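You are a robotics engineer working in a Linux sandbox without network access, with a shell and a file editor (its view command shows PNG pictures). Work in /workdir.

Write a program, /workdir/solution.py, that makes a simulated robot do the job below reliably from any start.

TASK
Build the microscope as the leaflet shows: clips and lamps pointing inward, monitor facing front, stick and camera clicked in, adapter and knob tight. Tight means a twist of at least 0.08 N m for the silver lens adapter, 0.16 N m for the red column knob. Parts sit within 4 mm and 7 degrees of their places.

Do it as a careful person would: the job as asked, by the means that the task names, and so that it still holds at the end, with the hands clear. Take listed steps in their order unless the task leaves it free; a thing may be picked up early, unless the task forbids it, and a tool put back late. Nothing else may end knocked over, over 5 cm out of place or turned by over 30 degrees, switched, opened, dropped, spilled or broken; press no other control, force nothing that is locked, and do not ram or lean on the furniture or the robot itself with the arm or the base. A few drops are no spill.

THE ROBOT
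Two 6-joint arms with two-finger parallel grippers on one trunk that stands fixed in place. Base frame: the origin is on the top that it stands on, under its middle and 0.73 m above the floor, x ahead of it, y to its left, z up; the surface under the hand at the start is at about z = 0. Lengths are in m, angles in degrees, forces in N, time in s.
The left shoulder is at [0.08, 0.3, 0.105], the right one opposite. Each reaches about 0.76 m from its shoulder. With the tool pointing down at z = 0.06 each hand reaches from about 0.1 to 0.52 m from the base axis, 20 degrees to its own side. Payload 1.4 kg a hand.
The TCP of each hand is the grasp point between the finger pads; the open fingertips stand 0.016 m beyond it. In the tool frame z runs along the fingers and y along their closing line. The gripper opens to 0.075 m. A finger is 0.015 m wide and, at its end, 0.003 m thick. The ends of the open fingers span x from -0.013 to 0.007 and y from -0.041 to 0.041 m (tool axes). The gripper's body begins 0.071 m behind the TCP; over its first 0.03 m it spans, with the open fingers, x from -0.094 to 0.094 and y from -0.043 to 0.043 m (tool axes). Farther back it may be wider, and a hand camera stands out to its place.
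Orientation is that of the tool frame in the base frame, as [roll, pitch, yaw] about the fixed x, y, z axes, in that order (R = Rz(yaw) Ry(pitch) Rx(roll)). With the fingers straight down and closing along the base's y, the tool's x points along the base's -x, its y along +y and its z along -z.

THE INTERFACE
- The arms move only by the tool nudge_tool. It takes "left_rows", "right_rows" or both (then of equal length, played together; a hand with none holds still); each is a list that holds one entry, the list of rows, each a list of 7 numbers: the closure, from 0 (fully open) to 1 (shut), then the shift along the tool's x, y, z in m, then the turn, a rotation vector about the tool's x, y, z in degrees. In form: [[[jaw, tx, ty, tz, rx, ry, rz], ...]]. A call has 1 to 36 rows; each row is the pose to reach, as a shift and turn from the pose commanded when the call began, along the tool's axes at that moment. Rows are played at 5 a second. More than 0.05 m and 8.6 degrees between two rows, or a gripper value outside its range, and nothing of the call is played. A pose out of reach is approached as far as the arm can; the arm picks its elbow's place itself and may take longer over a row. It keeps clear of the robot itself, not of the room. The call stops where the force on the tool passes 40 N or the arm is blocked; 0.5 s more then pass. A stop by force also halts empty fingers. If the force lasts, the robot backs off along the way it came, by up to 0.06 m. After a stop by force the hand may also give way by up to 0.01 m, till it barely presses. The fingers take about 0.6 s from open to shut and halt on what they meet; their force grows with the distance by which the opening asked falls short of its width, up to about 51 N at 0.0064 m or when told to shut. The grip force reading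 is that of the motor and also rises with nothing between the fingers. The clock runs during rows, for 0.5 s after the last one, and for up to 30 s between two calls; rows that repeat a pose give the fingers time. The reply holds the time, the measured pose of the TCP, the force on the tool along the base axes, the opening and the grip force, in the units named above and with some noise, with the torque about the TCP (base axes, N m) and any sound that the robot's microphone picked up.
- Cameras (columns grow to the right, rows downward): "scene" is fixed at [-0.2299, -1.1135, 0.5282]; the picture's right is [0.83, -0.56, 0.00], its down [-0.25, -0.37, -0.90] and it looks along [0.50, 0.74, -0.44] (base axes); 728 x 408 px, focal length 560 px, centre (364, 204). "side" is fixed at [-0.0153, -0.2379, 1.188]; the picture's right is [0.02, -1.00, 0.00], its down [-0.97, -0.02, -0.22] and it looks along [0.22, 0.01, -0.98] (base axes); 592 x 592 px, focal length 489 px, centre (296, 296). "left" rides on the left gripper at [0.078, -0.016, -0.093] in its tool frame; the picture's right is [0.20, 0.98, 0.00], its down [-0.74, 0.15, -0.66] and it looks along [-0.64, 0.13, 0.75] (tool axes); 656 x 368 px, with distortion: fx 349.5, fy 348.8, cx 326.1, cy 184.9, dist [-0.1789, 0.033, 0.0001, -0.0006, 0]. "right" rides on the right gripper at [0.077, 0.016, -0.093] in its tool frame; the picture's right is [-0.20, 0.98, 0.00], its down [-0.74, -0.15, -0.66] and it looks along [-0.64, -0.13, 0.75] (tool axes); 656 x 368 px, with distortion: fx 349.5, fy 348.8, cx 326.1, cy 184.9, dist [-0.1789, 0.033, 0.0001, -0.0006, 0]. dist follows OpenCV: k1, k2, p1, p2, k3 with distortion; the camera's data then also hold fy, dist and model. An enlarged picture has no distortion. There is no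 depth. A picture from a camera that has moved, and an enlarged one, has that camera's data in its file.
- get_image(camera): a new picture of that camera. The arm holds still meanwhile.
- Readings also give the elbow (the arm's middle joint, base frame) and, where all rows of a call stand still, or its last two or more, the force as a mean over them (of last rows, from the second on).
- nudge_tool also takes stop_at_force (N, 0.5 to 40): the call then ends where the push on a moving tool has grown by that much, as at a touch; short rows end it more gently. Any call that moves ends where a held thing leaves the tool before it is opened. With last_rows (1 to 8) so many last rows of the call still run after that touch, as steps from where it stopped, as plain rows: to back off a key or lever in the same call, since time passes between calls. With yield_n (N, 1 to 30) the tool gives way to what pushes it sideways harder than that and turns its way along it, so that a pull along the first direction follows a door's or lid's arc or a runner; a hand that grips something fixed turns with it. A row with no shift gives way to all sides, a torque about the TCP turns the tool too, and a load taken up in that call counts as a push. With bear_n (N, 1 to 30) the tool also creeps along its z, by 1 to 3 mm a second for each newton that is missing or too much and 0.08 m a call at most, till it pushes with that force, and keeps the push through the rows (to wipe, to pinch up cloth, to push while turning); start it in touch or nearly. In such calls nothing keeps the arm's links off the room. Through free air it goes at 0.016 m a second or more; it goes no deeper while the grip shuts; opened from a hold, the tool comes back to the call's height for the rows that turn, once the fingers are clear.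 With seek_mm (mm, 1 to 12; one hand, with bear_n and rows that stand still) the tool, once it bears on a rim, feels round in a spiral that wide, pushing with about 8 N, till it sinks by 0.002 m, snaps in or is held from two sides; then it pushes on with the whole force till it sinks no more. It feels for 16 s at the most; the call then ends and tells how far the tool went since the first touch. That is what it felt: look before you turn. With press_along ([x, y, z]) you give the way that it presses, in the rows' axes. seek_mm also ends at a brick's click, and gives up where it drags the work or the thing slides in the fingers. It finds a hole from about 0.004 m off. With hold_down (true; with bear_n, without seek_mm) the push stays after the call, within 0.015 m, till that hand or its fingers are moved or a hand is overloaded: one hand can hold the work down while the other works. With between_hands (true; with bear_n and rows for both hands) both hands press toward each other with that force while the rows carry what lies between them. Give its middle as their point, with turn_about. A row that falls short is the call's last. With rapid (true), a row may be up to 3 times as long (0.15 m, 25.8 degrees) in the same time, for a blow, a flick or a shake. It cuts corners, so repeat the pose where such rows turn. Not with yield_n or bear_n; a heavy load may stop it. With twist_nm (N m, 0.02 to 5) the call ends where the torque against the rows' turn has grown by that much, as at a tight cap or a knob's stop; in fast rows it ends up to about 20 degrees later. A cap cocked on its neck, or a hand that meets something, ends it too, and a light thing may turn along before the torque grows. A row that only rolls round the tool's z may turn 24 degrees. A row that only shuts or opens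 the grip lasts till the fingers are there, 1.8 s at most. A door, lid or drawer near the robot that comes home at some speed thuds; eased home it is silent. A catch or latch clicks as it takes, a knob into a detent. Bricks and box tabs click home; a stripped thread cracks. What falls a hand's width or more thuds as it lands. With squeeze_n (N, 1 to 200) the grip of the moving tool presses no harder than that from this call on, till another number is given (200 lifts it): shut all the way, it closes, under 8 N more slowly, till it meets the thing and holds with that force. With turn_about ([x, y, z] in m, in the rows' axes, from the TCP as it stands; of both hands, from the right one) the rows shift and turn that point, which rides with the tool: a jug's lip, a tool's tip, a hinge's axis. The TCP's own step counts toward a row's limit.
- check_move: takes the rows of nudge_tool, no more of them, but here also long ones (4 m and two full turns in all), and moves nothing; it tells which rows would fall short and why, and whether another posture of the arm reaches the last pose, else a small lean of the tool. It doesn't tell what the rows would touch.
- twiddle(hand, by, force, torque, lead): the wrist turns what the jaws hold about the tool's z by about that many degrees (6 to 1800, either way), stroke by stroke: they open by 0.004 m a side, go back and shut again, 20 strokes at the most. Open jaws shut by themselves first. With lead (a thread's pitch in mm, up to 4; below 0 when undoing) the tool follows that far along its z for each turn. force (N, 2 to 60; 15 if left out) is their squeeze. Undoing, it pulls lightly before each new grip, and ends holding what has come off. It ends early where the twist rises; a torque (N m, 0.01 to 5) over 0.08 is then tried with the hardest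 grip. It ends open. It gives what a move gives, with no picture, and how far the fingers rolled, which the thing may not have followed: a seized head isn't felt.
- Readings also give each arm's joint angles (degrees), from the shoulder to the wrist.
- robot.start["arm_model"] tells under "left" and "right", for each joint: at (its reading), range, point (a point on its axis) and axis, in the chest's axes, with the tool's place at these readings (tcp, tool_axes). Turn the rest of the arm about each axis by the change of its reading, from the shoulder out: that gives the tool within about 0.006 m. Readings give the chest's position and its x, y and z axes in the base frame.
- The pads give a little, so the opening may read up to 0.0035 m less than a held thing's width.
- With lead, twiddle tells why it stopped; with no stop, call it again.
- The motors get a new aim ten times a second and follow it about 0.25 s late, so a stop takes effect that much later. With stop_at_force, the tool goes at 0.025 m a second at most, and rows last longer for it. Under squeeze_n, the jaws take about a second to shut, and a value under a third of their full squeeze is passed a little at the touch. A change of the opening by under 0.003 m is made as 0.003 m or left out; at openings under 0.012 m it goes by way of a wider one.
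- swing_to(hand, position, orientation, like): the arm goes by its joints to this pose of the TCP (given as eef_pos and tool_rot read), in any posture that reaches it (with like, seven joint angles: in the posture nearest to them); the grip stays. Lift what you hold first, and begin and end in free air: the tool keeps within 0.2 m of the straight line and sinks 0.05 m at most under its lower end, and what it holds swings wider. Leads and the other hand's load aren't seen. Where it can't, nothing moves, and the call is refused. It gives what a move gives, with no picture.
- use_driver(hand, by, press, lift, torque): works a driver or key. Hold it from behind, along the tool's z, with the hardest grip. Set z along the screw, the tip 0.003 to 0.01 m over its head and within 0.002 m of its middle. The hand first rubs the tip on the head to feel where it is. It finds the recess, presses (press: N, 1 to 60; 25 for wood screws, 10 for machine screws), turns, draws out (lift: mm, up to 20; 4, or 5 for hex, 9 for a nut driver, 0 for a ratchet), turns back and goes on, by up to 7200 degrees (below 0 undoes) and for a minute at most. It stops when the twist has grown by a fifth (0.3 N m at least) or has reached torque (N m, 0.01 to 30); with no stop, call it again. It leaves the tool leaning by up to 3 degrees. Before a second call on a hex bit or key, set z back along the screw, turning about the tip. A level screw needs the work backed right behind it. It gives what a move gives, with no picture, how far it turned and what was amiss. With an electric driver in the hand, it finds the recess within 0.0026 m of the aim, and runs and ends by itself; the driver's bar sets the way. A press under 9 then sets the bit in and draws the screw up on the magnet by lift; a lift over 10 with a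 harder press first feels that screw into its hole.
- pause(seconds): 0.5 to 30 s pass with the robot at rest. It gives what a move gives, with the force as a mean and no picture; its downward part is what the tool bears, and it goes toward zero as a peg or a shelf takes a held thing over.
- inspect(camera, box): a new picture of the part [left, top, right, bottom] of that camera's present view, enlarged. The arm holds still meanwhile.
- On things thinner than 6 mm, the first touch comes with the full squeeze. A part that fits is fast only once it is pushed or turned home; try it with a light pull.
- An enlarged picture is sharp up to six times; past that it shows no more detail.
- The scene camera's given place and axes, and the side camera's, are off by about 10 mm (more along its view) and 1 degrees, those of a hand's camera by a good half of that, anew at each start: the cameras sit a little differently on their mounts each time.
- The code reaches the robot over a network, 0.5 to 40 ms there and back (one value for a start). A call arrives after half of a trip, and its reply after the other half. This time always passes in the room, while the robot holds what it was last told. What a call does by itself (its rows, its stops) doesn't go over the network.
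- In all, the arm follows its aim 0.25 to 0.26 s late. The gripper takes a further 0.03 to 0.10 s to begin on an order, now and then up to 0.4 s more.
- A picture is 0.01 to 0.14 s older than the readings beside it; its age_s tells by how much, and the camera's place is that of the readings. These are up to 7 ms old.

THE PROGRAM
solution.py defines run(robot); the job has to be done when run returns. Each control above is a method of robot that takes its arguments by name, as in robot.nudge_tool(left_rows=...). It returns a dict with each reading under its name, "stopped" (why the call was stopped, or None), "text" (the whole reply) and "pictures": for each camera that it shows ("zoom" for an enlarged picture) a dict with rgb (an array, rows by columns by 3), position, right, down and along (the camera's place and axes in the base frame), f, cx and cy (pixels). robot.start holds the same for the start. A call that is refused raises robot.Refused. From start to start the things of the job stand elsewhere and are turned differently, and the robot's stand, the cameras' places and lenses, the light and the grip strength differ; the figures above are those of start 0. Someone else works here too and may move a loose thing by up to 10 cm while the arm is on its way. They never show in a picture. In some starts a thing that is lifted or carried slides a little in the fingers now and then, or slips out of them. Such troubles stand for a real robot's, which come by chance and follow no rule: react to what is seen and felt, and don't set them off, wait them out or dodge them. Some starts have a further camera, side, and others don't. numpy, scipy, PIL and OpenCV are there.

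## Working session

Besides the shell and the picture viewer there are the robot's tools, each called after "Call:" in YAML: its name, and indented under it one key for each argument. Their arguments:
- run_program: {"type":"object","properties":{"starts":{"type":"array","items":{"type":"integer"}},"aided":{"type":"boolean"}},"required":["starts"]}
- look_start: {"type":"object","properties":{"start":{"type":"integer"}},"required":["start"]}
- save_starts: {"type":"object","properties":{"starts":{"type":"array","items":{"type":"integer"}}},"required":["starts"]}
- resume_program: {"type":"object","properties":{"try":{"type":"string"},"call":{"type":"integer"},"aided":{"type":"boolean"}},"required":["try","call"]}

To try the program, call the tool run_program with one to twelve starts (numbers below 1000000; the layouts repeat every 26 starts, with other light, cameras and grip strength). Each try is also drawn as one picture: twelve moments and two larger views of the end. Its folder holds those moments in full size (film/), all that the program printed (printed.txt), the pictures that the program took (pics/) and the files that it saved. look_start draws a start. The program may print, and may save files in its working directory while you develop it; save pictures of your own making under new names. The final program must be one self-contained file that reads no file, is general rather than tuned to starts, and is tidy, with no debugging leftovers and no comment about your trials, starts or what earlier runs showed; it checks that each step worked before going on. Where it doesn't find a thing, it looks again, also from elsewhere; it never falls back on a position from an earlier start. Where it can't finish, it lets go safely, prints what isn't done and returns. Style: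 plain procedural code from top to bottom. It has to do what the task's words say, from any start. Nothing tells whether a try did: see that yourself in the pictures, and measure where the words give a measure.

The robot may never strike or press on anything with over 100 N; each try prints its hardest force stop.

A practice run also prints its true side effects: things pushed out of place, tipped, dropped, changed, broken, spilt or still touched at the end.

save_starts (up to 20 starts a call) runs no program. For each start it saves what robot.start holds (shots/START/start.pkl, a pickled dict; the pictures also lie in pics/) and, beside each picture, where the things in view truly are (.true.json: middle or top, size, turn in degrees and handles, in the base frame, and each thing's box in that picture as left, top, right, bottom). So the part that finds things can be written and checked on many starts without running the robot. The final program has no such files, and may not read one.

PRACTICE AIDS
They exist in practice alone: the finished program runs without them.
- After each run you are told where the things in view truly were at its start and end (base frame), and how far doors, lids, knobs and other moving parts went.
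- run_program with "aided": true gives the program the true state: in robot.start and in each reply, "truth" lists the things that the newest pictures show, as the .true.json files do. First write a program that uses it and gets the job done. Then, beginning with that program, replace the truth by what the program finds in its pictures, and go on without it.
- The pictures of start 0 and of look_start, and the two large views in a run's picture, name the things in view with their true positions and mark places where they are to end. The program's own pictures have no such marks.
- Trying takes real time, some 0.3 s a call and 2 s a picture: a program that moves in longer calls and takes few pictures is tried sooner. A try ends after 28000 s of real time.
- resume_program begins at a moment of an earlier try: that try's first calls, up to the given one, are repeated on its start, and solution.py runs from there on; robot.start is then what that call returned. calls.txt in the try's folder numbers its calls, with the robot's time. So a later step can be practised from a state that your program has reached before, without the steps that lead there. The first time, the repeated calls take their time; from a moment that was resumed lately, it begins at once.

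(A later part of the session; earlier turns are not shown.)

```bash
cd /workdir; cat src/70_look.py
```

```text
# ---------------------------------------------------------------------------------------------------
# Looking: pictures, calibration and the search for the parts
# ---------------------------------------------------------------------------------------------------

def picture_pose(picture):
    axes = np.array([picture["right"], picture["down"], picture["along"]]).T
    return pose(picture["position"], Rotation.from_matrix(axes).as_rotvec())


def camera_pose(arm, joints):
    return tool_pose(arm, joints) @ arm.mount


def view_from(arm, joints):
    """What is known of a hand camera's picture before it is taken."""
    camera, lens = camera_pose(arm, joints), arm.lens
    balls = {either: placed_balls(either, joints if either is arm else either.joints, either.opening)
             for either in (arm, other_arm(arm))}
    own, theirs = (np.c_[apply(inv(camera), centres), radii] for centres, radii in balls.values())
    theirs = theirs[(np.abs(theirs[:, :2]) - theirs[:, 2:3] < 2 * theirs[:, 3:]).all(1)]
    return Record(arm=arm, pose=camera, f=lens["f"], centre=np.array([lens["cx"], lens["cy"]]), table=arm.table,
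                  size=np.array(lens["rgb"].shape[1::-1]), fingers=finger_shape(round(arm.opening, 1)),
                  other_arm=theirs, robot=np.vstack([own, theirs]))


def photograph(arm, points):
    """An enlarged picture from the hand's camera that takes in the points."""
    pic, (k1, k2) = view_from(arm, arm.joints), arm.lens["dist"][:2]
    C = apply(inv(pic.pose), points)
    xy = np.clip(C[:, :2] / np.maximum(C[:, 2:], 0.02), -1.2, 1.2)
    r2 = (xy ** 2).sum(1, keepdims=True)
    pixels = xy * (1 + k1 * r2 + k2 * r2 ** 2) * pic.f + pic.centre
    low, high = np.clip(pixels.min(0) - 10, 0, pic.size), np.clip(pixels.max(0) + 10, 0, pic.size)
    half = np.maximum((high - low) / 2, pic.size / 10)
    middle = np.clip((low + high) / 2, half, pic.size - half)
    box = np.r_[middle - half, middle + half].round().astype(int).tolist()
    zoom = arm.job.robot.inspect(camera=arm.hand, box=box)["pictures"]["zoom"]
    pic.soft = cv2.GaussianBlur(np.asarray(zoom["rgb"], np.float32), (0, 0), 0.7)
    pic.f, pic.centre, pic.size = zoom["f"], np.array([zoom["cx"], zoom["cy"]]) - 0.5, np.array(pic.soft.shape[1::-1])
    pic.read = joints_for(arm.stated, picture_pose(zoom) @ inv(arm.stated.mount))
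    pic.pose = camera_pose(arm, true_joints(arm, pic.read))
    return pic


@lru_cache(48)
def open_view(pic):
    """Where the picture shows something other than the robot."""
    mask = np.ones(pic.size[::-1], np.uint8)
    for centre, radius in zip(pic.robot[:, :3], pic.robot[:, 3] + 2 * MM):
        if centre[2] > 2.5 * radius and np.abs(centre[:2]).max() < 1.5 * centre[2]:
            cv2.circle(mask, project(pic, centre).astype(int).tolist(), int(radius * pic.f / centre[2]), 0, -1)
    return mask


def occluders(pic, name, T):
    """The fingers and the known things that may hide a thing at T, the latter set low to spare edges that rest on them."""
    job = pic.arm.job
    places = job.places | {part: T @ place for part, place in job.contents.get(name, {}).items()}
    if pic.arm.load:
        places[pic.arm.load.name] = pic.pose @ inv(pic.arm.mount) @ pic.arm.load.pose
    target = project(pic, apply(inv(pic.pose) @ T, shape_of(name).corners))
    things = [(pic.fingers, inv(pic.arm.mount), 0.7 * MM)]
    for other, place in places.items():
        S, seen = shape_of(other), inv(pic.pose) @ place
        pixels = project(pic, apply(seen, S.corners))
        if other != name and S.visible and (pixels.min(0) < target.max(0)).all() and (pixels.max(0) > target.min(0)).all():
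            things.append((S, inv(pic.pose) @ raised(place, -2 * MM), 0.5 * MM))
    return things


def measure(pic, name, guess, cover):
    """The pose of a thing near a guess, the share of its edges met, and the information gained."""
    T, score, info = fit(pic, shape_of(name), inv(pic.pose) @ guess, cover, occluders(pic, name, guess), pic.arm.job.rng)
    return pic.pose @ T, score, info


def viewpoints(arm, target, near, far):
    """Safe joints from which the camera sees a point from above, clear of the fingers and of the arm."""
    low, high = (0, 0.1, 0, near, 10 * DEG, -0.3), (2 * np.pi, 58 * DEG, 2 * np.pi, far, 16 * DEG, 0.3)
    around, slant, roll, distance, up, aside = arm.job.rng.uniform(low, high, (12000, 6)).T
    camera = (pose(target, np.outer(around, UP)) @ pose(turn=np.outer(slant, (0, 1, 0)))
              @ pose(np.outer(distance, UP), np.outer(roll, UP)) @ FINGERS_DOWN @ pose(turn=np.c_[-up, aside, 0 * up]))
    joints = joints_for(arm, camera @ inv(arm.mount))
    joints = joints[joint_room(arm, joints) > 5 * DEG]
    joints = joints[swing_is_safe(joints)][:700]
    if len(joints):
        joints = joints[room_at(arm, joints) > 0.019]
        centres, radii = placed_balls(arm, joints, arm.opening)
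        sight = np.linspace(camera_pose(arm, joints)[:, :3, 3], target, 12, axis=1)[:, 2:]
        gaps = np.linalg.norm(centres[:, None, :15] - sight[:, :, None], axis=-1) - radii[:15]
        joints = joints[gaps.min((1, 2)) > 0.03]
    return joints


def clear_view(arm, names):
    """Joints from which the camera sees much of all these things, and the share of the worst seen one's edges."""
    places = arm.job.places

    def share(joints, name):
        view = view_from(arm, joints)
        points, _ = visible_edges(view, shape_of(name), inv(view.pose) @ places[name], occluders(view, name, places[name]))
        return len(points) / len(outline(shape_of(name), (inv(places[name]) @ view.pose)[:3, 3])[0])

    options = viewpoints(arm, apply(places[names[0]], shape_of(names[0]).corners).mean(0), 0.15, 0.32)[:30]
    return max(((joints, min(share(joints, name) for name in names)) for joints in options),
               key=lambda option: option[1], default=(None, 0))


def park(arm):
    if np.abs(arm.joints - PARKED[arm.hand]).max() > 5 * DEG:
        travel(arm, PARKED[arm.hand])


def make_room(arm):
    park(other_arm(arm))


def views_of(job, target, half, count):
    """Wide pictures of a square of the table, from different sides."""
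    by_reach = sorted(job.arms.values(), key=lambda a: abs(np.linalg.norm(target - SHOULDERS[a.hand]) - 0.33))
    for arm, far in zip(by_reach * 2, (0.48, 0.48, 0.7, 0.7)):
        make_room(arm)
        options = viewpoints(arm, target, 0.3, far)
        if len(options) > 5:
            break
    else:
        return []
    set_jaw(arm, 0)
    ways = camera_pose(arm, options)[:, :3, 3] - target
    ways /= np.linalg.norm(ways, axis=1, keepdims=True)
    merit, pics = ways[:, 2].copy(), []
    for _ in range(count):
        best = np.argmax(merit - 0.05 * np.abs(options - arm.joints).max(1))
        travel(arm, options[best])
        pics.append(photograph(arm, target + half * np.array([(1, 1, 0), (1, -1, 0), (-1, 1, 0), (-1, -1, 0)])))
        merit -= np.maximum(0, 0.6 - np.linalg.norm(ways - ways[best], axis=1))
    return pics


def find_mount(arm):
    """Finds how the camera really sits, from its own view of the fingers, and the table's colour in it."""
    for target in ((0.35, 0.1, 0), (0.3, 0.0, 0), (0.4, 0.2, 0)):
        target = np.array(target) * (1, np.sign(SHOULDERS[arm.hand][1]), 1)
        options = viewpoints(arm, target, 0.35, 0.55)
        travel(arm, options[np.abs(options - arm.joints).max(1).argmin()])
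        set_jaw(arm, 60)
        pic = photograph(arm, apply(camera_pose(arm, arm.joints), [(-0.8, -0.55, 1), (0.8, 0.5, 1)]))
        T, score, _ = fit(pic, pic.fingers, inv(arm.stated.mount), spread(6, 0.4), [], arm.job.rng)
        colours = np.log(pic.soft[::4, ::4].reshape(-1, 3) + 4)
        colours = colours[colours.mean(1) > np.percentile(colours.mean(1), 35)]
        green = colours @ (-0.5, 1, -0.5)
        arm.table = np.exp(np.median(colours[green > np.percentile(green, 60)], 0)) - 4
        if score > 0.55:
            arm.mount = arm.seen_mount = inv(T)
            return
    raise Trouble(f"the {arm.hand} camera does not see its fingers")


def calibrate(job):
    """Fits the joints' offsets and give, the cameras' mounts, the arms' feet and the base's place to all views of it."""
    sizes = np.r_[DEG * np.array([0.6, 0.9, 0.9, 3, 3, 3, 0, 0.06, 0.07, 0.2, 0.3, 0.2]), [0.7 * MM] * 3, [0.25 * DEG] * 3,
                  [10 * MM] * 3, 0.3 * DEG, 0.6 * DEG, 0]
    start = job.places["base"]

    def misfit(x):
        job.places["base"], out = start @ at(20 * x[0], 20 * x[1], 0, 2 * x[2]), [0.01 * x[:3], x[3:]]
        for arm, v in zip(job.arms.values(), x[3:].reshape(2, -1) * sizes):
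            arm.offsets, arm.give, arm.mount = v[:6], GIVE + v[6:12], from_vector(v[12:18]) @ arm.seen_mount
            arm.foot = arm.stated.foot @ from_vector(v[18:])
            gap = tool_pose(arm, true_joints(arm, HOME)) - tool_pose(arm.stated, HOME)
            out.append(gap[:3, 3] / (2 * MM, 2 * MM, 4 * MM))
            if arm.sightings:
                read, seen, weight = map(np.array, zip(*arm.sightings))
                error = to_vector(inv(camera_pose(arm, true_joints(arm, read)) @ seen) @ job.places["base"])
                out.append((weight @ error[..., None]).ravel())
        return np.concatenate(out)

    job.calibration = least_squares(misfit, np.r_[0, 0, 0, job.calibration[3:]], loss="soft_l1", f_scale=2, max_nfev=12).x
    misfit(job.calibration)
    for arm in job.arms.values():
        arm.joints, job.places[arm.hand + " foot"] = true_joints(arm, arm.read), arm.foot


def note_sighting(pic, T, info):
    seen = inv(pic.pose) @ T
    cover = 4 * inv(info + inv(spread(30, 10))) + spread(0.3, 0.12, inv(seen) @ inv(pic.arm.mount)) + spread(0.3, 0.05)
    pic.arm.sightings.append((pic.read, seen, np.linalg.cholesky(inv(cover)).T))
    calibrate(pic.arm.job)


CELL, RIM = 3 * MM, 50                                            # a map's cell, and the cells of its border


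def map_axes(middle, half):
    return [m + CELL * np.arange(-int(h / CELL) - RIM, int(h / CELL) + RIM) for m, h in zip(middle, half)]


@lru_cache(64)
def colour_layer(pics, middle, half, colour, level):
    """A map of how well a level plane over the table suits a colour in all pictures."""
    xs, ys = map_axes(middle, half)
    grid = np.stack(np.broadcast_arrays(xs[:, None], ys, 0.012 * level + 0.003), -1)
    total, weight = 0, np.float32(0.2)
    for pic in pics:
        pixels = project(pic, apply(inv(pic.pose), grid)).astype(np.float32)
        seen = cv2.remap(open_view(pic), pixels, None, cv2.INTER_NEAREST)
        total, weight = total + seen * cv2.remap(colour_map(pic, colour), pixels, None, cv2.INTER_LINEAR), weight + seen
    return total / weight


def likely_poses(pics, name, middle, half, yaws, rest=np.eye(4)):
    """The best places on the table for a thing, by its colours in all pictures and by other colours around it."""
    xs, ys = map_axes(middle, half)
    S = shape_of(name)
    corners, inside = apply(rest, S.corners), apply(rest, S.inside)
    angles = np.arange(24) * np.pi / 12
    ways = np.c_[np.cos(angles), np.sin(angles), 0 * angles]
    body = inside.mean(0) * (1, 1, 0)
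    halo = body + ways * (((corners - body) @ ways.T).max(0) + 4 * MM)[:, None]
    probes = [(inside, S.colours, 1 / len(inside)), (halo, ["any"] * len(halo), -1 / len(halo))]
    for part, place in pics[0].arm.job.contents.get(name, {}).items():
        probes.append((apply(place, shape_of(part).inside), shape_of(part).colours, 0.15 / len(shape_of(part).inside)))
    merit = np.zeros((len(yaws), len(xs) - 2 * RIM, len(ys) - 2 * RIM), np.float32)
    for plane, yaw in zip(merit, yaws):
        for points, colours, weight in probes:
            for (x, y, z), colour in zip(apply(at(yaw=yaw), points), colours):
                i, j = np.clip([RIM + round(x / CELL), RIM + round(y / CELL)], 0, 2 * RIM)
                layer = colour_layer(tuple(pics), tuple(middle), half, colour, int(max(z, 0) / 0.012))
                plane += weight * layer[i:i + plane.shape[0], j:j + plane.shape[1]]
    found = []
    while len(found) < 40 and merit.max() > 0.15:
        k, i, j = np.unravel_index(merit.argmax(), merit.shape)
        found.append((pose((xs[i + RIM], ys[j + RIM], 0), yaws[k] * DEG * UP) @ rest, float(merit[k, i, j])))
        alike = np.abs((np.array(yaws) - yaws[k] + 180) % 360 - 180) < 100
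        merit[alike, max(0, i - 6):i + 7, max(0, j - 6):j + 7] = -1
    return found


def find_base(job):
    """Looks along the table until the base is seen, then calibrates each arm on it from many postures."""
    for x, y in ((0.3, -0.22), (0.3, 0.05), (0.3, 0.25), (0.3, -0.4), (0.3, -0.1)) * 2:
        for pic in views_of(job, np.array([x, y, 0]), 0.22, 1):
            guesses = likely_poses([pic], "base", (x, y), (0.12, 0.2), range(-20, 21, 5))[:2]
            fits = [measure(pic, "base", T, spread((8, 8, 12), (2.5, 2.5, 4))) for T, _ in guesses]
            T, score, info = max(fits, key=lambda f: f[1], default=(None, 0, None))
            if score > 0.45:
                job.places["base"] = pose(T[:3, 3] * (1, 1, 0), to_vector(T)[5] * UP)
                note_sighting(pic, T, info)
        if "base" in job.places:
            break
    else:
        raise Trouble("the base was not found")
    del job.places["anything"]
    for arm in (pic.arm, *[other for other in job.arms.values() if other is not pic.arm]):
        make_room(arm)
        set_jaw(arm, 0)
        base = job.places["surroundings"] = job.places["loose parts"] = job.places["base"]
        options = viewpoints(arm, apply(base, [(0.01, 0, 0.04)])[0], 0.24, 0.44)
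        apart = np.minimum(np.linalg.norm(options - arm.joints, axis=1), 1)
        for count in range(min(14, len(options))):
            best = np.argmax(apart - 0.25 * np.abs(options - arm.joints).max(1))
            distance = np.linalg.norm(options - options[best], axis=1)
            apart = distance if count == 0 else np.minimum(apart, distance)
            travel(arm, options[best])
            base, doubt = job.places["base"], max(0.25, 0.7 ** len(arm.sightings))
            pic = photograph(arm, apply(base, 1.1 * SHAPES["base"].corners))
            T, score, info = measure(pic, "base", base, spread(14 * doubt, 3 * doubt, inv(base) @ pic.pose))
            if score > 0.45:
                note_sighting(pic, T, info)
        if len(arm.sightings) < 6:
            raise Trouble(f"the {arm.hand} arm could not be calibrated")
    job.places["surroundings"] = job.places["loose parts"] = job.places["base"]


def overlaps(job, name, T):
    """Whether a thing at T would stand in something that is known."""
    inside = apply(T, shape_of(name).inside)
    return any(distances(apply(inv(place), inside), shape_of(other).solids).min() < -3 * MM for other, place in job.places.items()
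               if other not in (name, "loose parts", "surroundings", *job.contents.get(name, ())))


def confirm(pics, name, guess):
    """Fits a thing in the three pictures that show it best; gives its mean pose and the mean share of edges met."""
    S = shape_of(name)
    shown = []
    for pic in pics:
        points = apply(inv(pic.pose) @ guess, S.corners)
        share = np.mean(in_frame(pic, points) * sample(pic, open_view(pic), points))
        shown.append(share ** 4 * pic.f / abs(points[:, 2].mean()) if share > 0.6 else 0)
    pics = [pics[i] for i in np.argsort(shown)[-3:] if shown[i]]
    T, score, _ = max((measure(pic, name, guess, spread((6, 6, 1.5), (0.5, 0.5, 12), level_frame(guess))) for pic in pics),
                      key=lambda f: f[1], default=(guess, 0, None))
    if score < 0.3:
        return T, score / 2
    fits = [measure(pic, name, T, spread((2.5, 2.5, 1), (0.5, 0.5, 2), level_frame(T))) for pic in pics]
    scores = np.array([f[1] for f in fits]) + 1e-3
    return T @ from_vector(np.average([to_vector(inv(T) @ f[0]) for f in fits], 0, scores ** 4)), scores.mean()


def spot(job, pics, name, middle, half):
    """Looks for a loose thing in pictures of a part of the table, and notes its place. Tells whether it was found."""
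    turn = PARTS[kind_of(name)].turn
    yaws = to_vector(job.places["base"])[5] / DEG + (np.arange(-turn / 2, turn / 2, 7.5) if turn else np.zeros(1))
    guesses = [(T, merit) for T, merit in likely_poses(pics, name, middle, half, yaws) if not overlaps(job, name, T)]
    fits = [(*confirm(pics, name, T), merit) for T, merit in guesses[:10] if merit > guesses[0][1] - 0.25]
    T, score, merit = max(fits, key=lambda f: f[1] + 0.5 * f[2], default=(None, 0, 0))
    if score < 0.3:
        return False
    job.places |= {name: T} | {part: T @ place for part, place in job.contents.get(name, {}).items()}
    return True


def survey(job):
    """Finds all loose things on the table round the base."""
    base, pics = job.places["base"], []
    for shift in (0, 0.04, -0.04):
        for y, x in ((0.34, -0.07), (0.34, 0.16), (0.15, 0.16), (0.15, -0.07), (-0.22, -0.07), (-0.22, 0.16),
                     (-0.44, 0.16), (-0.44, -0.07)):
            pics += views_of(job, apply(base, [(x + shift, y + shift, 0)])[0], 0.135, 2)
        for name in LOOSE:
            if name not in job.places:
                spot(job, pics, name, base[:2, 3] + (0.04, -0.06), (0.28, 0.5))
        if all(name in job.places for name in LOOSE):
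            del job.places["loose parts"]
            return
    raise Trouble("not found: " + ", ".join(name for name in LOOSE if name not in job.places))


def find_again(job, name):
    """Looks for a loose thing round its last place, and then farther afield."""
    name = next((holder for holder, parts in job.contents.items() if name in parts), name)
    lost = {thing: job.places.pop(thing) for thing in (name, *job.contents.get(name, ()))}
    last, pics = lost[name][:3, 3] * (1, 1, 0), []
    job.places["loose parts"] = job.places["base"]
    try:
        for half, shifts in ((0.13, [(0, 0)]), (0.25, product((-0.1, 0.1), repeat=2))):
            for shift in shifts:
                pics += views_of(job, last + (*shift, 0), 0.15, 3)
            if pics and spot(job, pics, name, last[:2], (half, half)):
                return
        raise Trouble(f"the {name} was not found again")
    finally:
        job.places = lost | job.places
        del job.places["loose parts"]


def begin(robot):
    job = Record(robot=robot, rng=np.random.default_rng(0), arms={}, calibration=np.zeros(51), done=[], missing=[],
                 contents={holder: dict(parts) for holder, parts in CONTENTS.items()}, snaps=0,
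                 places={name: np.eye(4) for name in ("table", "mast", "anything")})
    for hand in SHOULDERS:
        lens = robot.start["pictures"][hand]
        mount = inv(read_pose(robot.start, hand)) @ picture_pose(lens)
        stated = Record(foot=pose(SHOULDERS[hand]), mount=mount)
        job.arms[hand] = Record(job=job, hand=hand, lens=lens, stated=stated, foot=stated.foot, seen_mount=mount,
                                mount=mount, offsets=np.zeros(6), give=GIVE, sightings=[], table=np.full(3, 128.0),
                                jaw=FULL_OPENING, load=None)
    take_readings(job, robot.start)
    for arm in job.arms.values():
        arm.aim, job.places[arm.hand + " foot"] = arm.read, arm.foot
    return job
```

```bash
cd /workdir; cat src/80_plan.py
```

```text
# ---------------------------------------------------------------------------------------------------
# Choosing grasps that lead from where a part lies to where it goes
# ---------------------------------------------------------------------------------------------------

PAD = MM * np.array([-2, 0, 7])                                   # the spot of the fingers that pinches
TIPS = MM * np.array([(5.7, 0, 15.7), (-7.5, 0, 15.7)])
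BACK = pose(np.outer([0, -0.017, -0.035], UP))                    # the way in and out along the fingers
WIDER = 16                                                        # opening beyond a part's width, to come round it
LOOSER = 10                                                       # the same, to leave it
EXTRA_MOVE = 0.45                                                 # cost of handing a part over or putting it down
YAWS = np.array([at(yaw=yaw) for yaw in range(0, 360, 15)])


def symmetries(name):
    return YAWS[::PARTS[kind_of(name)].turn // 15 or 1]


def above_floor(T, floor=0):
    return raised(T, np.maximum(0, floor + 2 * MM - apply(T, TIPS)[..., 2].min(-1)))


def hand_balls(hand, width, grip):
    """Centres and radii of the balls round an open hand on its way in to a grip."""
    balls = arm_balls(hand, width + WIDER)
    balls = balls[balls[:, 0] == 6]
    return apply(grip @ BACK[::2], balls[:, 1:4]).reshape(-1, 3), np.tile(balls[:, 4], 2)


@lru_cache(None)
def grips_for(kind, hand):
    """The ways to hold a part: tool poses in its frame, the widths pinched and a cost for being second best."""
    found = []
    for cost, width, points, azimuths in PARTS[kind].pinches:
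        for point, azimuth, tilt in product(points, azimuths, range(-102, 103, 6)):
            grip = above_floor(at(*point, azimuth - 90) @ pose(turn=(0, tilt * DEG, 0)) @ FINGERS_DOWN @ pose(-PAD))
            centres, radii = hand_balls(hand, width, grip)
            if (distances(centres, SHAPES[kind].solids) - radii).min() > 4 * MM:
                found.append((grip, width, cost + 0.001 * abs(tilt) + 0.05 * (tilt > 0)))
    poses, widths, costs = map(np.array, zip(*found))
    return Record(poses=poses, widths=widths, costs=costs)


def strain_of(ease):
    return np.where(ease > 0.1, 1.5 * (1 - np.minimum(ease, 1)) ** 2, np.inf)


def strain(arm, tools, openings, places, lift, lean=0):
    """How hard it is to come in to tool poses and lift from them: 0 with room to spare, infinite if it cannot be done.

    On its way in the tool may lean a little to spare a joint, and on its way up by lean degrees."""
    shares = np.array([0.3, 0.6, 1])
    ease = np.where(joint_room(arm, joints_for(arm, tools)) > 0, 1.0, -1)
    tools, openings, near = tools[ease > 0, None], np.broadcast_to(openings, ease.shape)[ease > 0], ease > 0
    joints = joints_for(arm, np.concatenate([tools @ BACK, raised(tools, lift * shares)], 1))
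    room = joint_room(arm, joints) / DEG + np.r_[0, 3, 6, lean * shares]
    each = np.where(swing_is_safe(joints), room / 8, -1).min(1)
    for opening in np.unique(openings):
        some = (each > 0.1) & (openings == opening)
        if some.any():
            each[some] = np.minimum(each[some], clearance(arm, joints[some], opening, places, enough=5 * MM).min(1) / (5 * MM))
    ease[near] = each
    return strain_of(ease)


def twisted(grips, twist):
    """Grips that come in turned by some degrees about the vertical; a light part turns with the closing fingers."""
    pinch = apply(grips, [PAD])[..., 0, :]
    return pose(pinch) @ at(yaw=twist) @ pose(-pinch) @ grips


def strain_on_table(arm, rests, grips, places, twist=0):
    tools = above_floor(rests[:, None] @ twisted(grips.poses, twist))
    tools[np.abs(tools[..., 2, 1]) > 0.25] = np.nan
    return strain(arm, tools, grips.widths + WIDER + abs(twist), places, 0.03, 5) + abs(twist) / 20


def strain_at_goal(arm, goals, grips, widths, step, places):
    """The strain at each of the goals' turns, counting the stroke of a screwed part on from there."""
    each = strain(arm, goals[:, None] @ grips, widths + LOOSER, places, step.depth + 4 * MM)
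    return np.max([np.roll(each, turn, 0) for turn in range(1 + step.stroke // 15)], 0)


def has_room(name, poses, places, margin):
    """At which poses a part keeps a margin to all else but the table."""
    S = shape_of(name)
    skin = apply(poses, np.vstack([S.corners[::2], S.inside[::2]])).reshape(-1, 3)
    gaps = [distances(apply(inv(T), skin), shape_of(other).solids) for other, T in places.items() if other != "table"]
    return np.min(gaps, 0).reshape(len(poses), -1).min(1) > margin


def by_passing(job, name, grips, costs, places):
    """For each hand and grip, the least cost of going on by handing the part over in the air, and how that is done."""
    spots = job.rng.uniform((0.26, -0.15, 0.12), (0.42, 0.15, 0.24), (500, 3))
    leans = job.rng.normal(size=spots.shape) * job.rng.choice((0.25, 0.7), (len(spots), 1))
    meetings = pose(spots, leans) @ YAWS[job.rng.integers(len(YAWS), size=len(spots))]
    meetings, found = meetings[has_room(name, meetings, places, 0.03)][:260], {}
    for giver, taker in permutations(job.arms.values()):
        give, take, after = grips[giver.hand], grips[taker.hand], costs[taker.hand]
        best, moves = found[giver.hand] = np.full(len(give.poses), np.inf), np.full(len(give.poses), None)
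        giving = np.full((len(meetings), len(best)), np.nan)
        hands = [hand_balls(giver.hand, width, grip) for width, grip in zip(give.widths, give.poses)]
        chosen = [j for j in np.argsort(after + job.rng.uniform(0, 0.1, len(after)))[:16] if np.isfinite(after[j])]
        for j, turn in product(chosen, symmetries(name)[::max(1, len(symmetries(name)) // 4)]):
            grip, width = turn @ take.poses[j], take.widths[j]
            receiving = strain(taker, meetings @ grip, width + WIDER, places, 0.02)
            new = (receiving < 0.3) & np.isnan(giving[:, 0])
            giving[new] = strain(giver, meetings[new, None] @ give.poses, give.widths + WIDER, places, 0.02)
            both = np.nan_to_num(giving, nan=np.inf, posinf=np.inf) + receiving[:, None] + after[j] + EXTRA_MOVE
            centres, radii = hand_balls(taker.hand, width, grip)
            for i in np.flatnonzero(both.min(0) < np.minimum(best, costs[giver.hand])):
                gap = (cdist(hands[i][0], centres) - hands[i][1][:, None] - radii).min()
                cost = both[:, i].min() + strain_of(gap / (10 * MM))
                if cost < best[i]:
                    best[i] = cost
                    moves[i] = Record(taker=taker, grip=grip, width=width, place=meetings[both[:, i].argmin()])
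    return found


def resting_places(job, name, places):
    """Up to ten spots where a part can stand, each as its poses at all yaws and which of them are free."""
    if kind_of(name) in PEGS:
        return [(places["holder"] @ CONTENTS["holder"][name] @ YAWS, np.arange(0, 360, 15) % PEGS[kind_of(name)] == 0)]
    spots = [job.places[name][:3, 3] * (1, 1, 0), *job.rng.uniform((0.18, -0.65, 0), (0.45, 0.6, 0), (150, 3))]
    options = ((pose(spot) @ YAWS, has_room(name, pose(spot) @ YAWS, places, 0.025)) for spot in spots)
    return list(islice((option for option in options if option[1].mean() > 0.25), 10))


def by_resting(job, name, grips, costs, places, later):
    """The same for putting the part down, to be taken anew when things stand at their later places."""
    found = {hand: (np.full(len(g.poses), np.inf), np.full(len(g.poses), None)) for hand, g in grips.items()}
    alike = len(symmetries(name))
    for rests, free in resting_places(job, name, places):
        retaking = {hand: strain_on_table(job.arms[hand], rests, g, later) for hand, g in grips.items()}
        after = np.min([(retaking[hand] + costs[hand] + g.costs / 5).min(1) for hand, g in grips.items()], 0)
        after = np.where(free, np.tile(after.reshape(alike, -1).min(0), alike), np.inf)
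        for hand, (best, moves) in found.items():
            putting = retaking[hand] if later is places else strain_on_table(job.arms[hand], rests, grips[hand], places)
            total = putting + after[:, None] + EXTRA_MOVE
            for i in np.flatnonzero(total.min(0) < best):
                best[i], moves[i] = total[:, i].min(), Record(taker=None, place=rests[total[:, i].argmin()])
    return found


def holder_of(job, name):
    return next((arm for arm in job.arms.values() if arm.load and arm.load.name == name), None)


def strain_to_take(job, name, grips, places):
    """For each hand the cost of each grip on a lying part, by twist, by the part's turn and by grip."""
    rests, others = places[name] @ symmetries(name), {other: T for other, T in places.items() if other != name}
    return {hand: np.array([strain_on_table(job.arms[hand], rests, g, others, twist) for twist in twists_for(name)]) + g.costs / 5
            for hand, g in grips.items()}


def twists_for(name):
    return (0, 7, -7, 14, -14, 21, -21) if name == "monitor" else (0,)


def plan_moves(job, name, step, later=None):
    """How to take a part so that it can go into its seat, and what to do with it first where no one grasp does well.

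    Given the places that things will have later, the plan is to put the part down where it will be easy to take."""
    places = {other: T for other, T in job.places.items() if other != name}
    then = {other: T for other, T in later.items() if other != name} if later else places
    grips, holder, turns = {hand: grips_for(kind_of(name), hand) for hand in job.arms}, holder_of(job, name), symmetries(name)
    if holder:
        g = grips[holder.hand]
        grips[holder.hand] = Record(poses=np.r_[[holder.load.grip], g.poses], widths=np.r_[holder.load.width, g.widths],
                                    costs=np.r_[0, g.costs])
        taking = {holder.hand: np.r_[0, g.costs + np.inf][None, None]}
    else:
        taking = strain_to_take(job, name, grips, job.places)
    goals = then[step.parent] @ step.seat @ turns
    costs = {hand: strain_at_goal(job.arms[hand], goals, g.poses, g.widths, step, then).min(0) + g.costs
             for hand, g in grips.items()}
    moves = {hand: np.full(len(g.poses), None) for hand, g in grips.items()}
    for count in range(1, 5):
        if not later and min((taking[hand] + costs[hand]).min() for hand in taking) < 0.2 + EXTRA_MOVE * (1 if count < 3 else 2.6):
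            break
        found = by_passing(job, name, grips, costs, then) if count % 2 else by_resting(job, name, grips, costs, places, then)
        for hand, (new, how) in found.items():
            better = (new < costs[hand]) | bool(later and count == 2)
            costs[hand], moves[hand] = np.where(better, new, costs[hand]), np.where(better, how, moves[hand])
        if later and count == 2:
            break
    hand = min(taking, key=lambda hand: (taking[hand] + costs[hand]).min())
    total = taking[hand] + costs[hand]
    twist, turn, i = np.unravel_index(total.argmin(), total.shape)
    return Record(cost=total.min(), arm=job.arms[hand], name=name, place=job.places[name] @ turns[turn], move=moves[hand][i],
                  grip=grips[hand].poses[i], width=grips[hand].widths[i], twist=twists_for(name)[twist])


def waiting(job, step, done=None):
    """The parts that could serve for a step."""
    return [name for name in job.places if kind_of(name) == step.kind and name not in (job.done if done is None else done)]


def places_after(job, count):
    """Where things will be once so many steps are done."""
    places, done = dict(job.places), list(job.done)
    for step in LEAFLET[len(done):count]:
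        done.append(waiting(job, step, done)[0])
        places[done[-1]] = places[step.parent] @ step.seat
    return places


def shut_in(job):
    """The parts of later steps that the next step would make much harder to take, each with the number of its step."""
    now = len(job.done)
    for number, step in enumerate(LEAFLET):
        if step.kind != LEAFLET[now].kind and number > now and len(waiting(job, step)) == 1:
            name, = waiting(job, step)
            grips = {hand: grips_for(step.kind, hand) for hand in job.arms}

            def least(count):
                return min(costs.min() for costs in strain_to_take(job, name, grips, places_after(job, count)).values())

            if least(number) > 0.3 and min(least(number), least(now + 1)) > least(now) + 0.25:
                yield name, number
```

```bash
cd /workdir; cat src/90_hands.py
```

```text
# ---------------------------------------------------------------------------------------------------
# Taking parts, passing them on and letting them go
# ---------------------------------------------------------------------------------------------------

SEEN = 0.27                                                       # share of its edges by which a thing counts as seen


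def doubt(arm, guess, shift, turn):
    """Covariance of a pose from its own deviations along the base's axes and from those of the camera."""
    return spread(shift, turn, level_frame(guess)) + spread(1.5, 0.35, inv(guess) @ camera_pose(arm, arm.joints))


def sight(arm, name, guess, *covers):
    """The pose of a thing in a new picture, or None. Each wider covariance has to give a clearly better fit."""
    corners = apply(guess, shape_of(name).corners)
    pic, best, best_score = photograph(arm, np.vstack([corners + 8 * MM, corners - 8 * MM])), None, SEEN / 1.2
    for cover in covers:
        T, score, _ = measure(pic, name, guess, cover)
        if score > 1.2 * best_score:
            best, best_score = T, score
        if best_score > 0.75:
            break
    return best


def backed(T, distance):
    return T @ pose(-distance * UP)


def held_pose(arm):
    return tool(arm) @ arm.load.pose


def holds(arm, width):
    """Whether the shut fingers are as far apart as a part of this width would keep them."""
    return width - 4.5 < arm.opening < width + 2


def come_in(arm, name, place, grip, opening):
    """Brings the open hand round a part, looking at it on the way."""
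    in_air = holder_of(arm.job, name)

    def aim(back):
        floor = 0 if in_air else apply(place, shape_of(name).corners)[:, 2].min()
        return backed(above_floor(place @ grip, floor), back)

    set_jaw(arm, opening)
    joints = joints_for(arm, np.array([aim(back) for back in (0.1, 0.07, 0.035)]))
    usable = joint_room(arm, joints) > 0
    usable[usable] = room_at(arm, joints[usable]) > 4 * MM
    travel(arm, joints[0 if usable.all() else 1 if usable[1:].all() else 2])
    for back in (0.035, 0):
        place = sight(arm, name, place, doubt(arm, place, (3, 3, 2.5 if in_air else 1), 1 if in_air else (0.3, 0.3, 3)))
        if place is None:
            raise Trouble(f"the {name} is not where it was")
        glide(arm, aim(back), within=None if back else 1.2)


def close_on(arm, name, grip, width):
    set_jaw(arm, 0)
    if not holds(arm, width):
        raise Trouble(f"the {name} is not between the fingers")
    arm.load = Record(name=name, grip=grip, width=width, pose=inv(grip))
    see_load(arm)


def see_load(arm):
    """Finds how the part sits in the fingers, where it can only slide along their faces. Tells whether it shows."""
    load = arm.load
    if not holds(arm, load.width):
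        raise Trouble(f"the {load.name} slipped out")
    guess = from_vector(to_vector(load.pose @ load.grip) * (1, 0, 1, 0, 1, 0)) @ inv(load.grip)
    covers = [spread((slide, 0.4, slide), (0.4, turn, 0.4), inv(guess) @ pose(PAD)) for slide, turn in ((2.5, 3), (5, 12))]
    seen = sight(arm, load.name, tool(arm) @ guess, *covers)
    if seen is not None:
        load.pose = inv(tool(arm)) @ seen
    slid = to_vector(pose(-PAD) @ load.pose @ load.grip @ pose(PAD))
    if np.linalg.norm(slid[:3]) > 4 * MM or np.linalg.norm(slid[3:]) > 5 * DEG:
        load.grip = inv(from_vector(to_vector(load.pose @ load.grip) * (1, 0, 1, 0, 1, 0)) @ inv(load.grip))
    arm.job.places[load.name] = held_pose(arm)
    return seen is not None


def let_go(arm):
    """Opens the fingers and draws them back."""
    load, arm.load = arm.load, None
    set_jaw(arm, load.width + LOOSER)
    glide(arm, backed(tool(arm), 0.035))


def take(plan):
    """Picks a part up. Until it is in the hand it counts as missing."""
    arm, name, job = plan.arm, plan.name, plan.arm.job
    make_room(arm)
    job.missing.append(name)
    come_in(arm, name, plan.place, twisted(plan.grip, plan.twist), plan.width + WIDER + abs(plan.twist))
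    close_on(arm, name, plan.grip, plan.width)
    job.missing.remove(name)
    for parts in job.contents.values():
        parts.pop(name, None)
    glide(arm, raised(tool(arm), 0.03), step=0.005)
    see_load(arm)


def carry(arm, place):
    travel(arm, joints_for(arm, place @ inv(arm.load.pose)))


def hand_over(giver, move):
    name = giver.load.name
    make_room(giver)
    carry(giver, move.place)
    see_load(giver)
    come_in(move.taker, name, held_pose(giver), move.grip, move.width + WIDER)
    close_on(move.taker, name, move.grip, move.width)
    let_go(giver)
    see_load(move.taker)
    park(giver)


def press(arm, force):
    """Pushes the held part straight down with a force; with none, the arm relaxes where it is."""
    lean = lean_for(arm, arm.joints, held_pose(arm)[:3, 3], -force * UP)
    play(arm, [arm.joints] * 4, np.linspace(arm.aim - arm.read, lean, 5)[1:])


def put_down(arm, rest):
    """Stands the held part on the table."""
    carry(arm, raised(rest, 0.03))
    see_load(arm)
    glide(arm, raised(rest, 3 * MM) @ inv(arm.load.pose))
    for force in (3, 3, 0):
        press(arm, force)
    arm.job.places[arm.load.name] = rest
    let_go(arm)


# ---------------------------------------------------------------------------------------------------
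# Putting parts in
# ---------------------------------------------------------------------------------------------------

def see_parent(arm, parent):
    guess = arm.job.places[parent]
    shift, turn = {"base": (0.5, 0.1), "holder": ((3, 3, 0.5), (0.3, 0.3, 2))}.get(parent, (0.5, (0.7, 0.7, 1.3)))
    return sight(arm, parent, guess, doubt(arm, guess, shift, turn))


def see_on_parent(arm, name, parent, *deviations):
    """The pose of a part in the frame of the thing that takes it, as seen from where the arm is, or None."""
    under, places = see_parent(arm, parent), arm.job.places
    if under is None:
        return None
    guess = under @ inv(places[parent]) @ places[name]
    seen = sight(arm, name, guess, *[spread(shift, turn, level_frame(guess)) for shift, turn in deviations])
    return None if seen is None else inv(under) @ seen


def goal_seen_by_other(arm, parent, seat):
    """The seat's pose as the other hand's camera finds it beside the held part, or None."""
    helper, name = other_arm(arm), arm.load.name
    arm.job.places[name] = held_pose(arm)
    joints, share = clear_view(helper, (name, parent))
    if share < 0.1:
        return None
    travel(helper, joints)
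    seen = see_on_parent(helper, name, parent, (2, 1))
    park(helper)
    return None if seen is None else held_pose(arm) @ inv(seen) @ seat


def height_over(arm, goal):
    return (inv(goal) @ held_pose(arm))[2, 3]


def line_up(arm, step, seat, helped):
    """Holds the part just over its seat, correcting by sight. Gives the seat's pose."""
    for _ in range(4):
        see_load(arm)
        parent = see_parent(arm, step.parent)
        goal = (arm.job.places[step.parent] if parent is None else parent) @ seat
        over = raised(goal, step.depth + 3 * MM)
        if np.linalg.norm(to_vector(inv(over) @ held_pose(arm)) * [1, 1, 0.5, 0.06, 0.06, 0.06]) < 2.5 * MM:
            break
        glide(arm, over @ inv(arm.load.pose), within=1.2)
    better = goal_seen_by_other(arm, step.parent, seat) if helped or (parent is None and step.parent != "base") else None
    if better is None:
        return goal
    glide(arm, raised(better, step.depth + 3 * MM) @ inv(arm.load.pose), within=1.2)
    return better


def wipe(arm, goal, reach, push):
    """Wipes the part to and fro over its seat under a light push, each time in another direction, so that it drops in."""
    count = np.arange(1, 19)
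    angles = arm.job.rng.uniform(0, np.pi) + count * np.pi / len(count)
    ways = np.sin(count * np.pi / 3)[:, None] * np.c_[np.cos(angles), np.sin(angles), 0 * angles]
    places = raised(goal, height_over(arm, goal)) @ pose(reach * ways, np.outer(np.sin(1.3 * count), DEG * UP))
    path = joints_for(arm, places @ inv(arm.load.pose))
    if np.isfinite(path).all():
        play(arm, path, lean_for(arm, path, places[0, :3, 3], 1.2 * ways - push * UP))


def move_to_height(arm, goal, height):
    """Moves the part straight up or down to a height over its seat, unless it meets something."""
    play(arm, straight_line(arm, raised(tool(arm), height - height_over(arm, goal)), 0.004), stop_at_force=12)


def engage(arm, step, goal, leeway):
    """Feels for the seat with the part's end. Tells whether it has dropped in."""
    play(arm, straight_line(arm, raised(goal, step.depth - 2 * MM) @ inv(arm.load.pose), 0.002))
    for reach in (2, 2.7, 3.4):
        wipe(arm, goal, reach * MM, 2.5)
        press(arm, 6)
        if height_over(arm, goal) < step.depth - step.free + leeway:
            return True
        press(arm, 1)
    return False


def slide_home(arm, step, goal):
    """Lowers the part until it rests on its seat, working it free where it sticks. Tells whether it got there."""
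    for attempt in range(4):
        move_to_height(arm, goal, -1.5 * MM)
        press(arm, 4)
        if height_over(arm, goal) < min(0.3 * step.depth, (2 + attempt) * MM):
            return True
        wipe(arm, goal, 1.5 * MM, 4)
    return False


def click_in(arm, snaps):
    """Pushes harder and harder until one more snap is heard, unless the part skids away. Tells whether it snapped in."""
    start = tool(arm)
    for force in range(10, 35, 4):
        if arm.job.snaps > snaps or np.linalg.norm((tool(arm) - start)[:2, 3]) > (2 + 0.3 * force) * MM:
            break
        press(arm, force)
    return arm.job.snaps > snaps


def stroke_range(arm, joints_at):
    """The widest stretch of turns, round the present one, that the arm has room for."""
    yaws = np.arange(-75, 76, 5)
    joints = joints_at(yaws)
    good = joint_room(arm, joints) > 3 * DEG
    good[good] = clearance(arm, joints[good], arm.load.width + LOOSER, obstacles(arm)) > 3 * MM
    blocked = np.r_[-80, yaws[~good], 80]
    return blocked[blocked > 0].min() - 5, blocked[blocked < 0].max() + 5


def twist_of(reply, arm, axis):
    """The clockwise twist that the hand puts on a part."""
    lever = (tool(arm) - axis)[:3, 3]
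    return (reply[arm.hand + "_wrist_torque"] + np.cross(lever, reply[arm.hand + "_contact_force"])) @ axis[:3, 2]


def screw(arm, step, goal):
    """Runs a part down its thread stroke by stroke. Tells whether the twist has grown by as much as is wanted."""
    whole, wanted, push = step.thread
    grip, start = inv(arm.load.pose), (inv(goal) @ held_pose(arm))[:3, 3]
    yaw, turned, running, ending = 0, 0, [], []

    def joints_at(yaws):
        place = start * (1, 1, max(0, 1 - turned / whole))
        return joints_for(arm, goal @ pose(place, np.outer(yaws, DEG * UP)) @ grip)

    first, last = stroke_range(arm, joints_at)
    while turned < whole + 900 and first - last >= 15:
        if yaw <= last:
            press(arm, 0)
            set_jaw(arm, arm.load.width + LOOSER)
            play(arm, joints_at(np.linspace(yaw, first, 15)))
            set_jaw(arm, 0)
            yaw = first
        late = turned > whole - 300 or (turned > whole / 2 and running[-1] > np.median(running) + wanted)
        by = min(yaw - last, 8 if late else 40)
        path = joints_at(np.linspace(yaw, yaw - by, 2 + by // 5)[1:])
        reply = play(arm, path, lean_for(arm, path, goal[:3, 3], -UP * (push if late else 3)))
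        yaw, turned = yaw - by, turned + by
        (ending if late else running).append(twist_of(reply, arm, goal))
        if len(ending) >= 3 and np.mean(ending[-3:]) > np.median(running) + wanted:
            return True
    return False


def gap_to_seat(arm, name, step, seat):
    """How far a part is from its seat (1 at 3 mm or 5 degrees), seen from here or from a clearer view; None if not seen."""
    job, gaps = arm.job, []
    for looker in (None, arm, other_arm(arm), arm):
        if looker:
            make_room(looker)
            joints, share = clear_view(looker, (name, step.parent))
            if share < 0.1:
                continue
            travel(looker, joints)
        seen = see_on_parent(looker or arm, name, step.parent, (1, 1), ((2, 2, 6), (2, 2, 6)))
        if seen is not None:
            off = to_vector(inv(seat) @ seen) * [1, 1, 1, 1, 1, bool(PARTS[step.kind].turn)]
            gaps.append(max(np.linalg.norm(off[:3]) / (3 * MM), np.linalg.norm(off[3:]) / (5 * DEG)))
            if gaps[-1] < 1 or len(gaps) == 2:
                break
    return min(gaps, default=None)


def insert(arm, step, seat):
    """Puts the held part into a seat, lets go of it and checks that it sits well."""
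    job, load = arm.job, arm.load
    make_room(arm)
    carry(arm, raised(job.places[step.parent] @ seat, step.depth + 5 * MM))
    for attempt in range(6):
        goal, snaps = line_up(arm, step, seat, attempt > 1), job.snaps
        home = engage(arm, step, goal, 0.3 * MM * attempt) and (
            screw(arm, step, goal) if step.thread else click_in(arm, snaps) if step.clicks else slide_home(arm, step, goal))
        press(arm, 0)
        if home:
            job.places[load.name] = job.places[step.parent] @ seat @ step.sag
            let_go(arm)
            gap = gap_to_seat(arm, load.name, step, seat @ step.sag)
            if gap is None:
                job.missing.append(load.name)
                raise Trouble(f"the {load.name} is not seen in its seat")
            if gap < 1:
                return
            make_room(arm)
            come_in(arm, load.name, job.places[load.name], load.grip, load.width + LOOSER)
            close_on(arm, load.name, load.grip, load.width)
        move_to_height(arm, goal, step.depth + 5 * MM)
    raise Trouble(f"the {load.name} does not go in")
```

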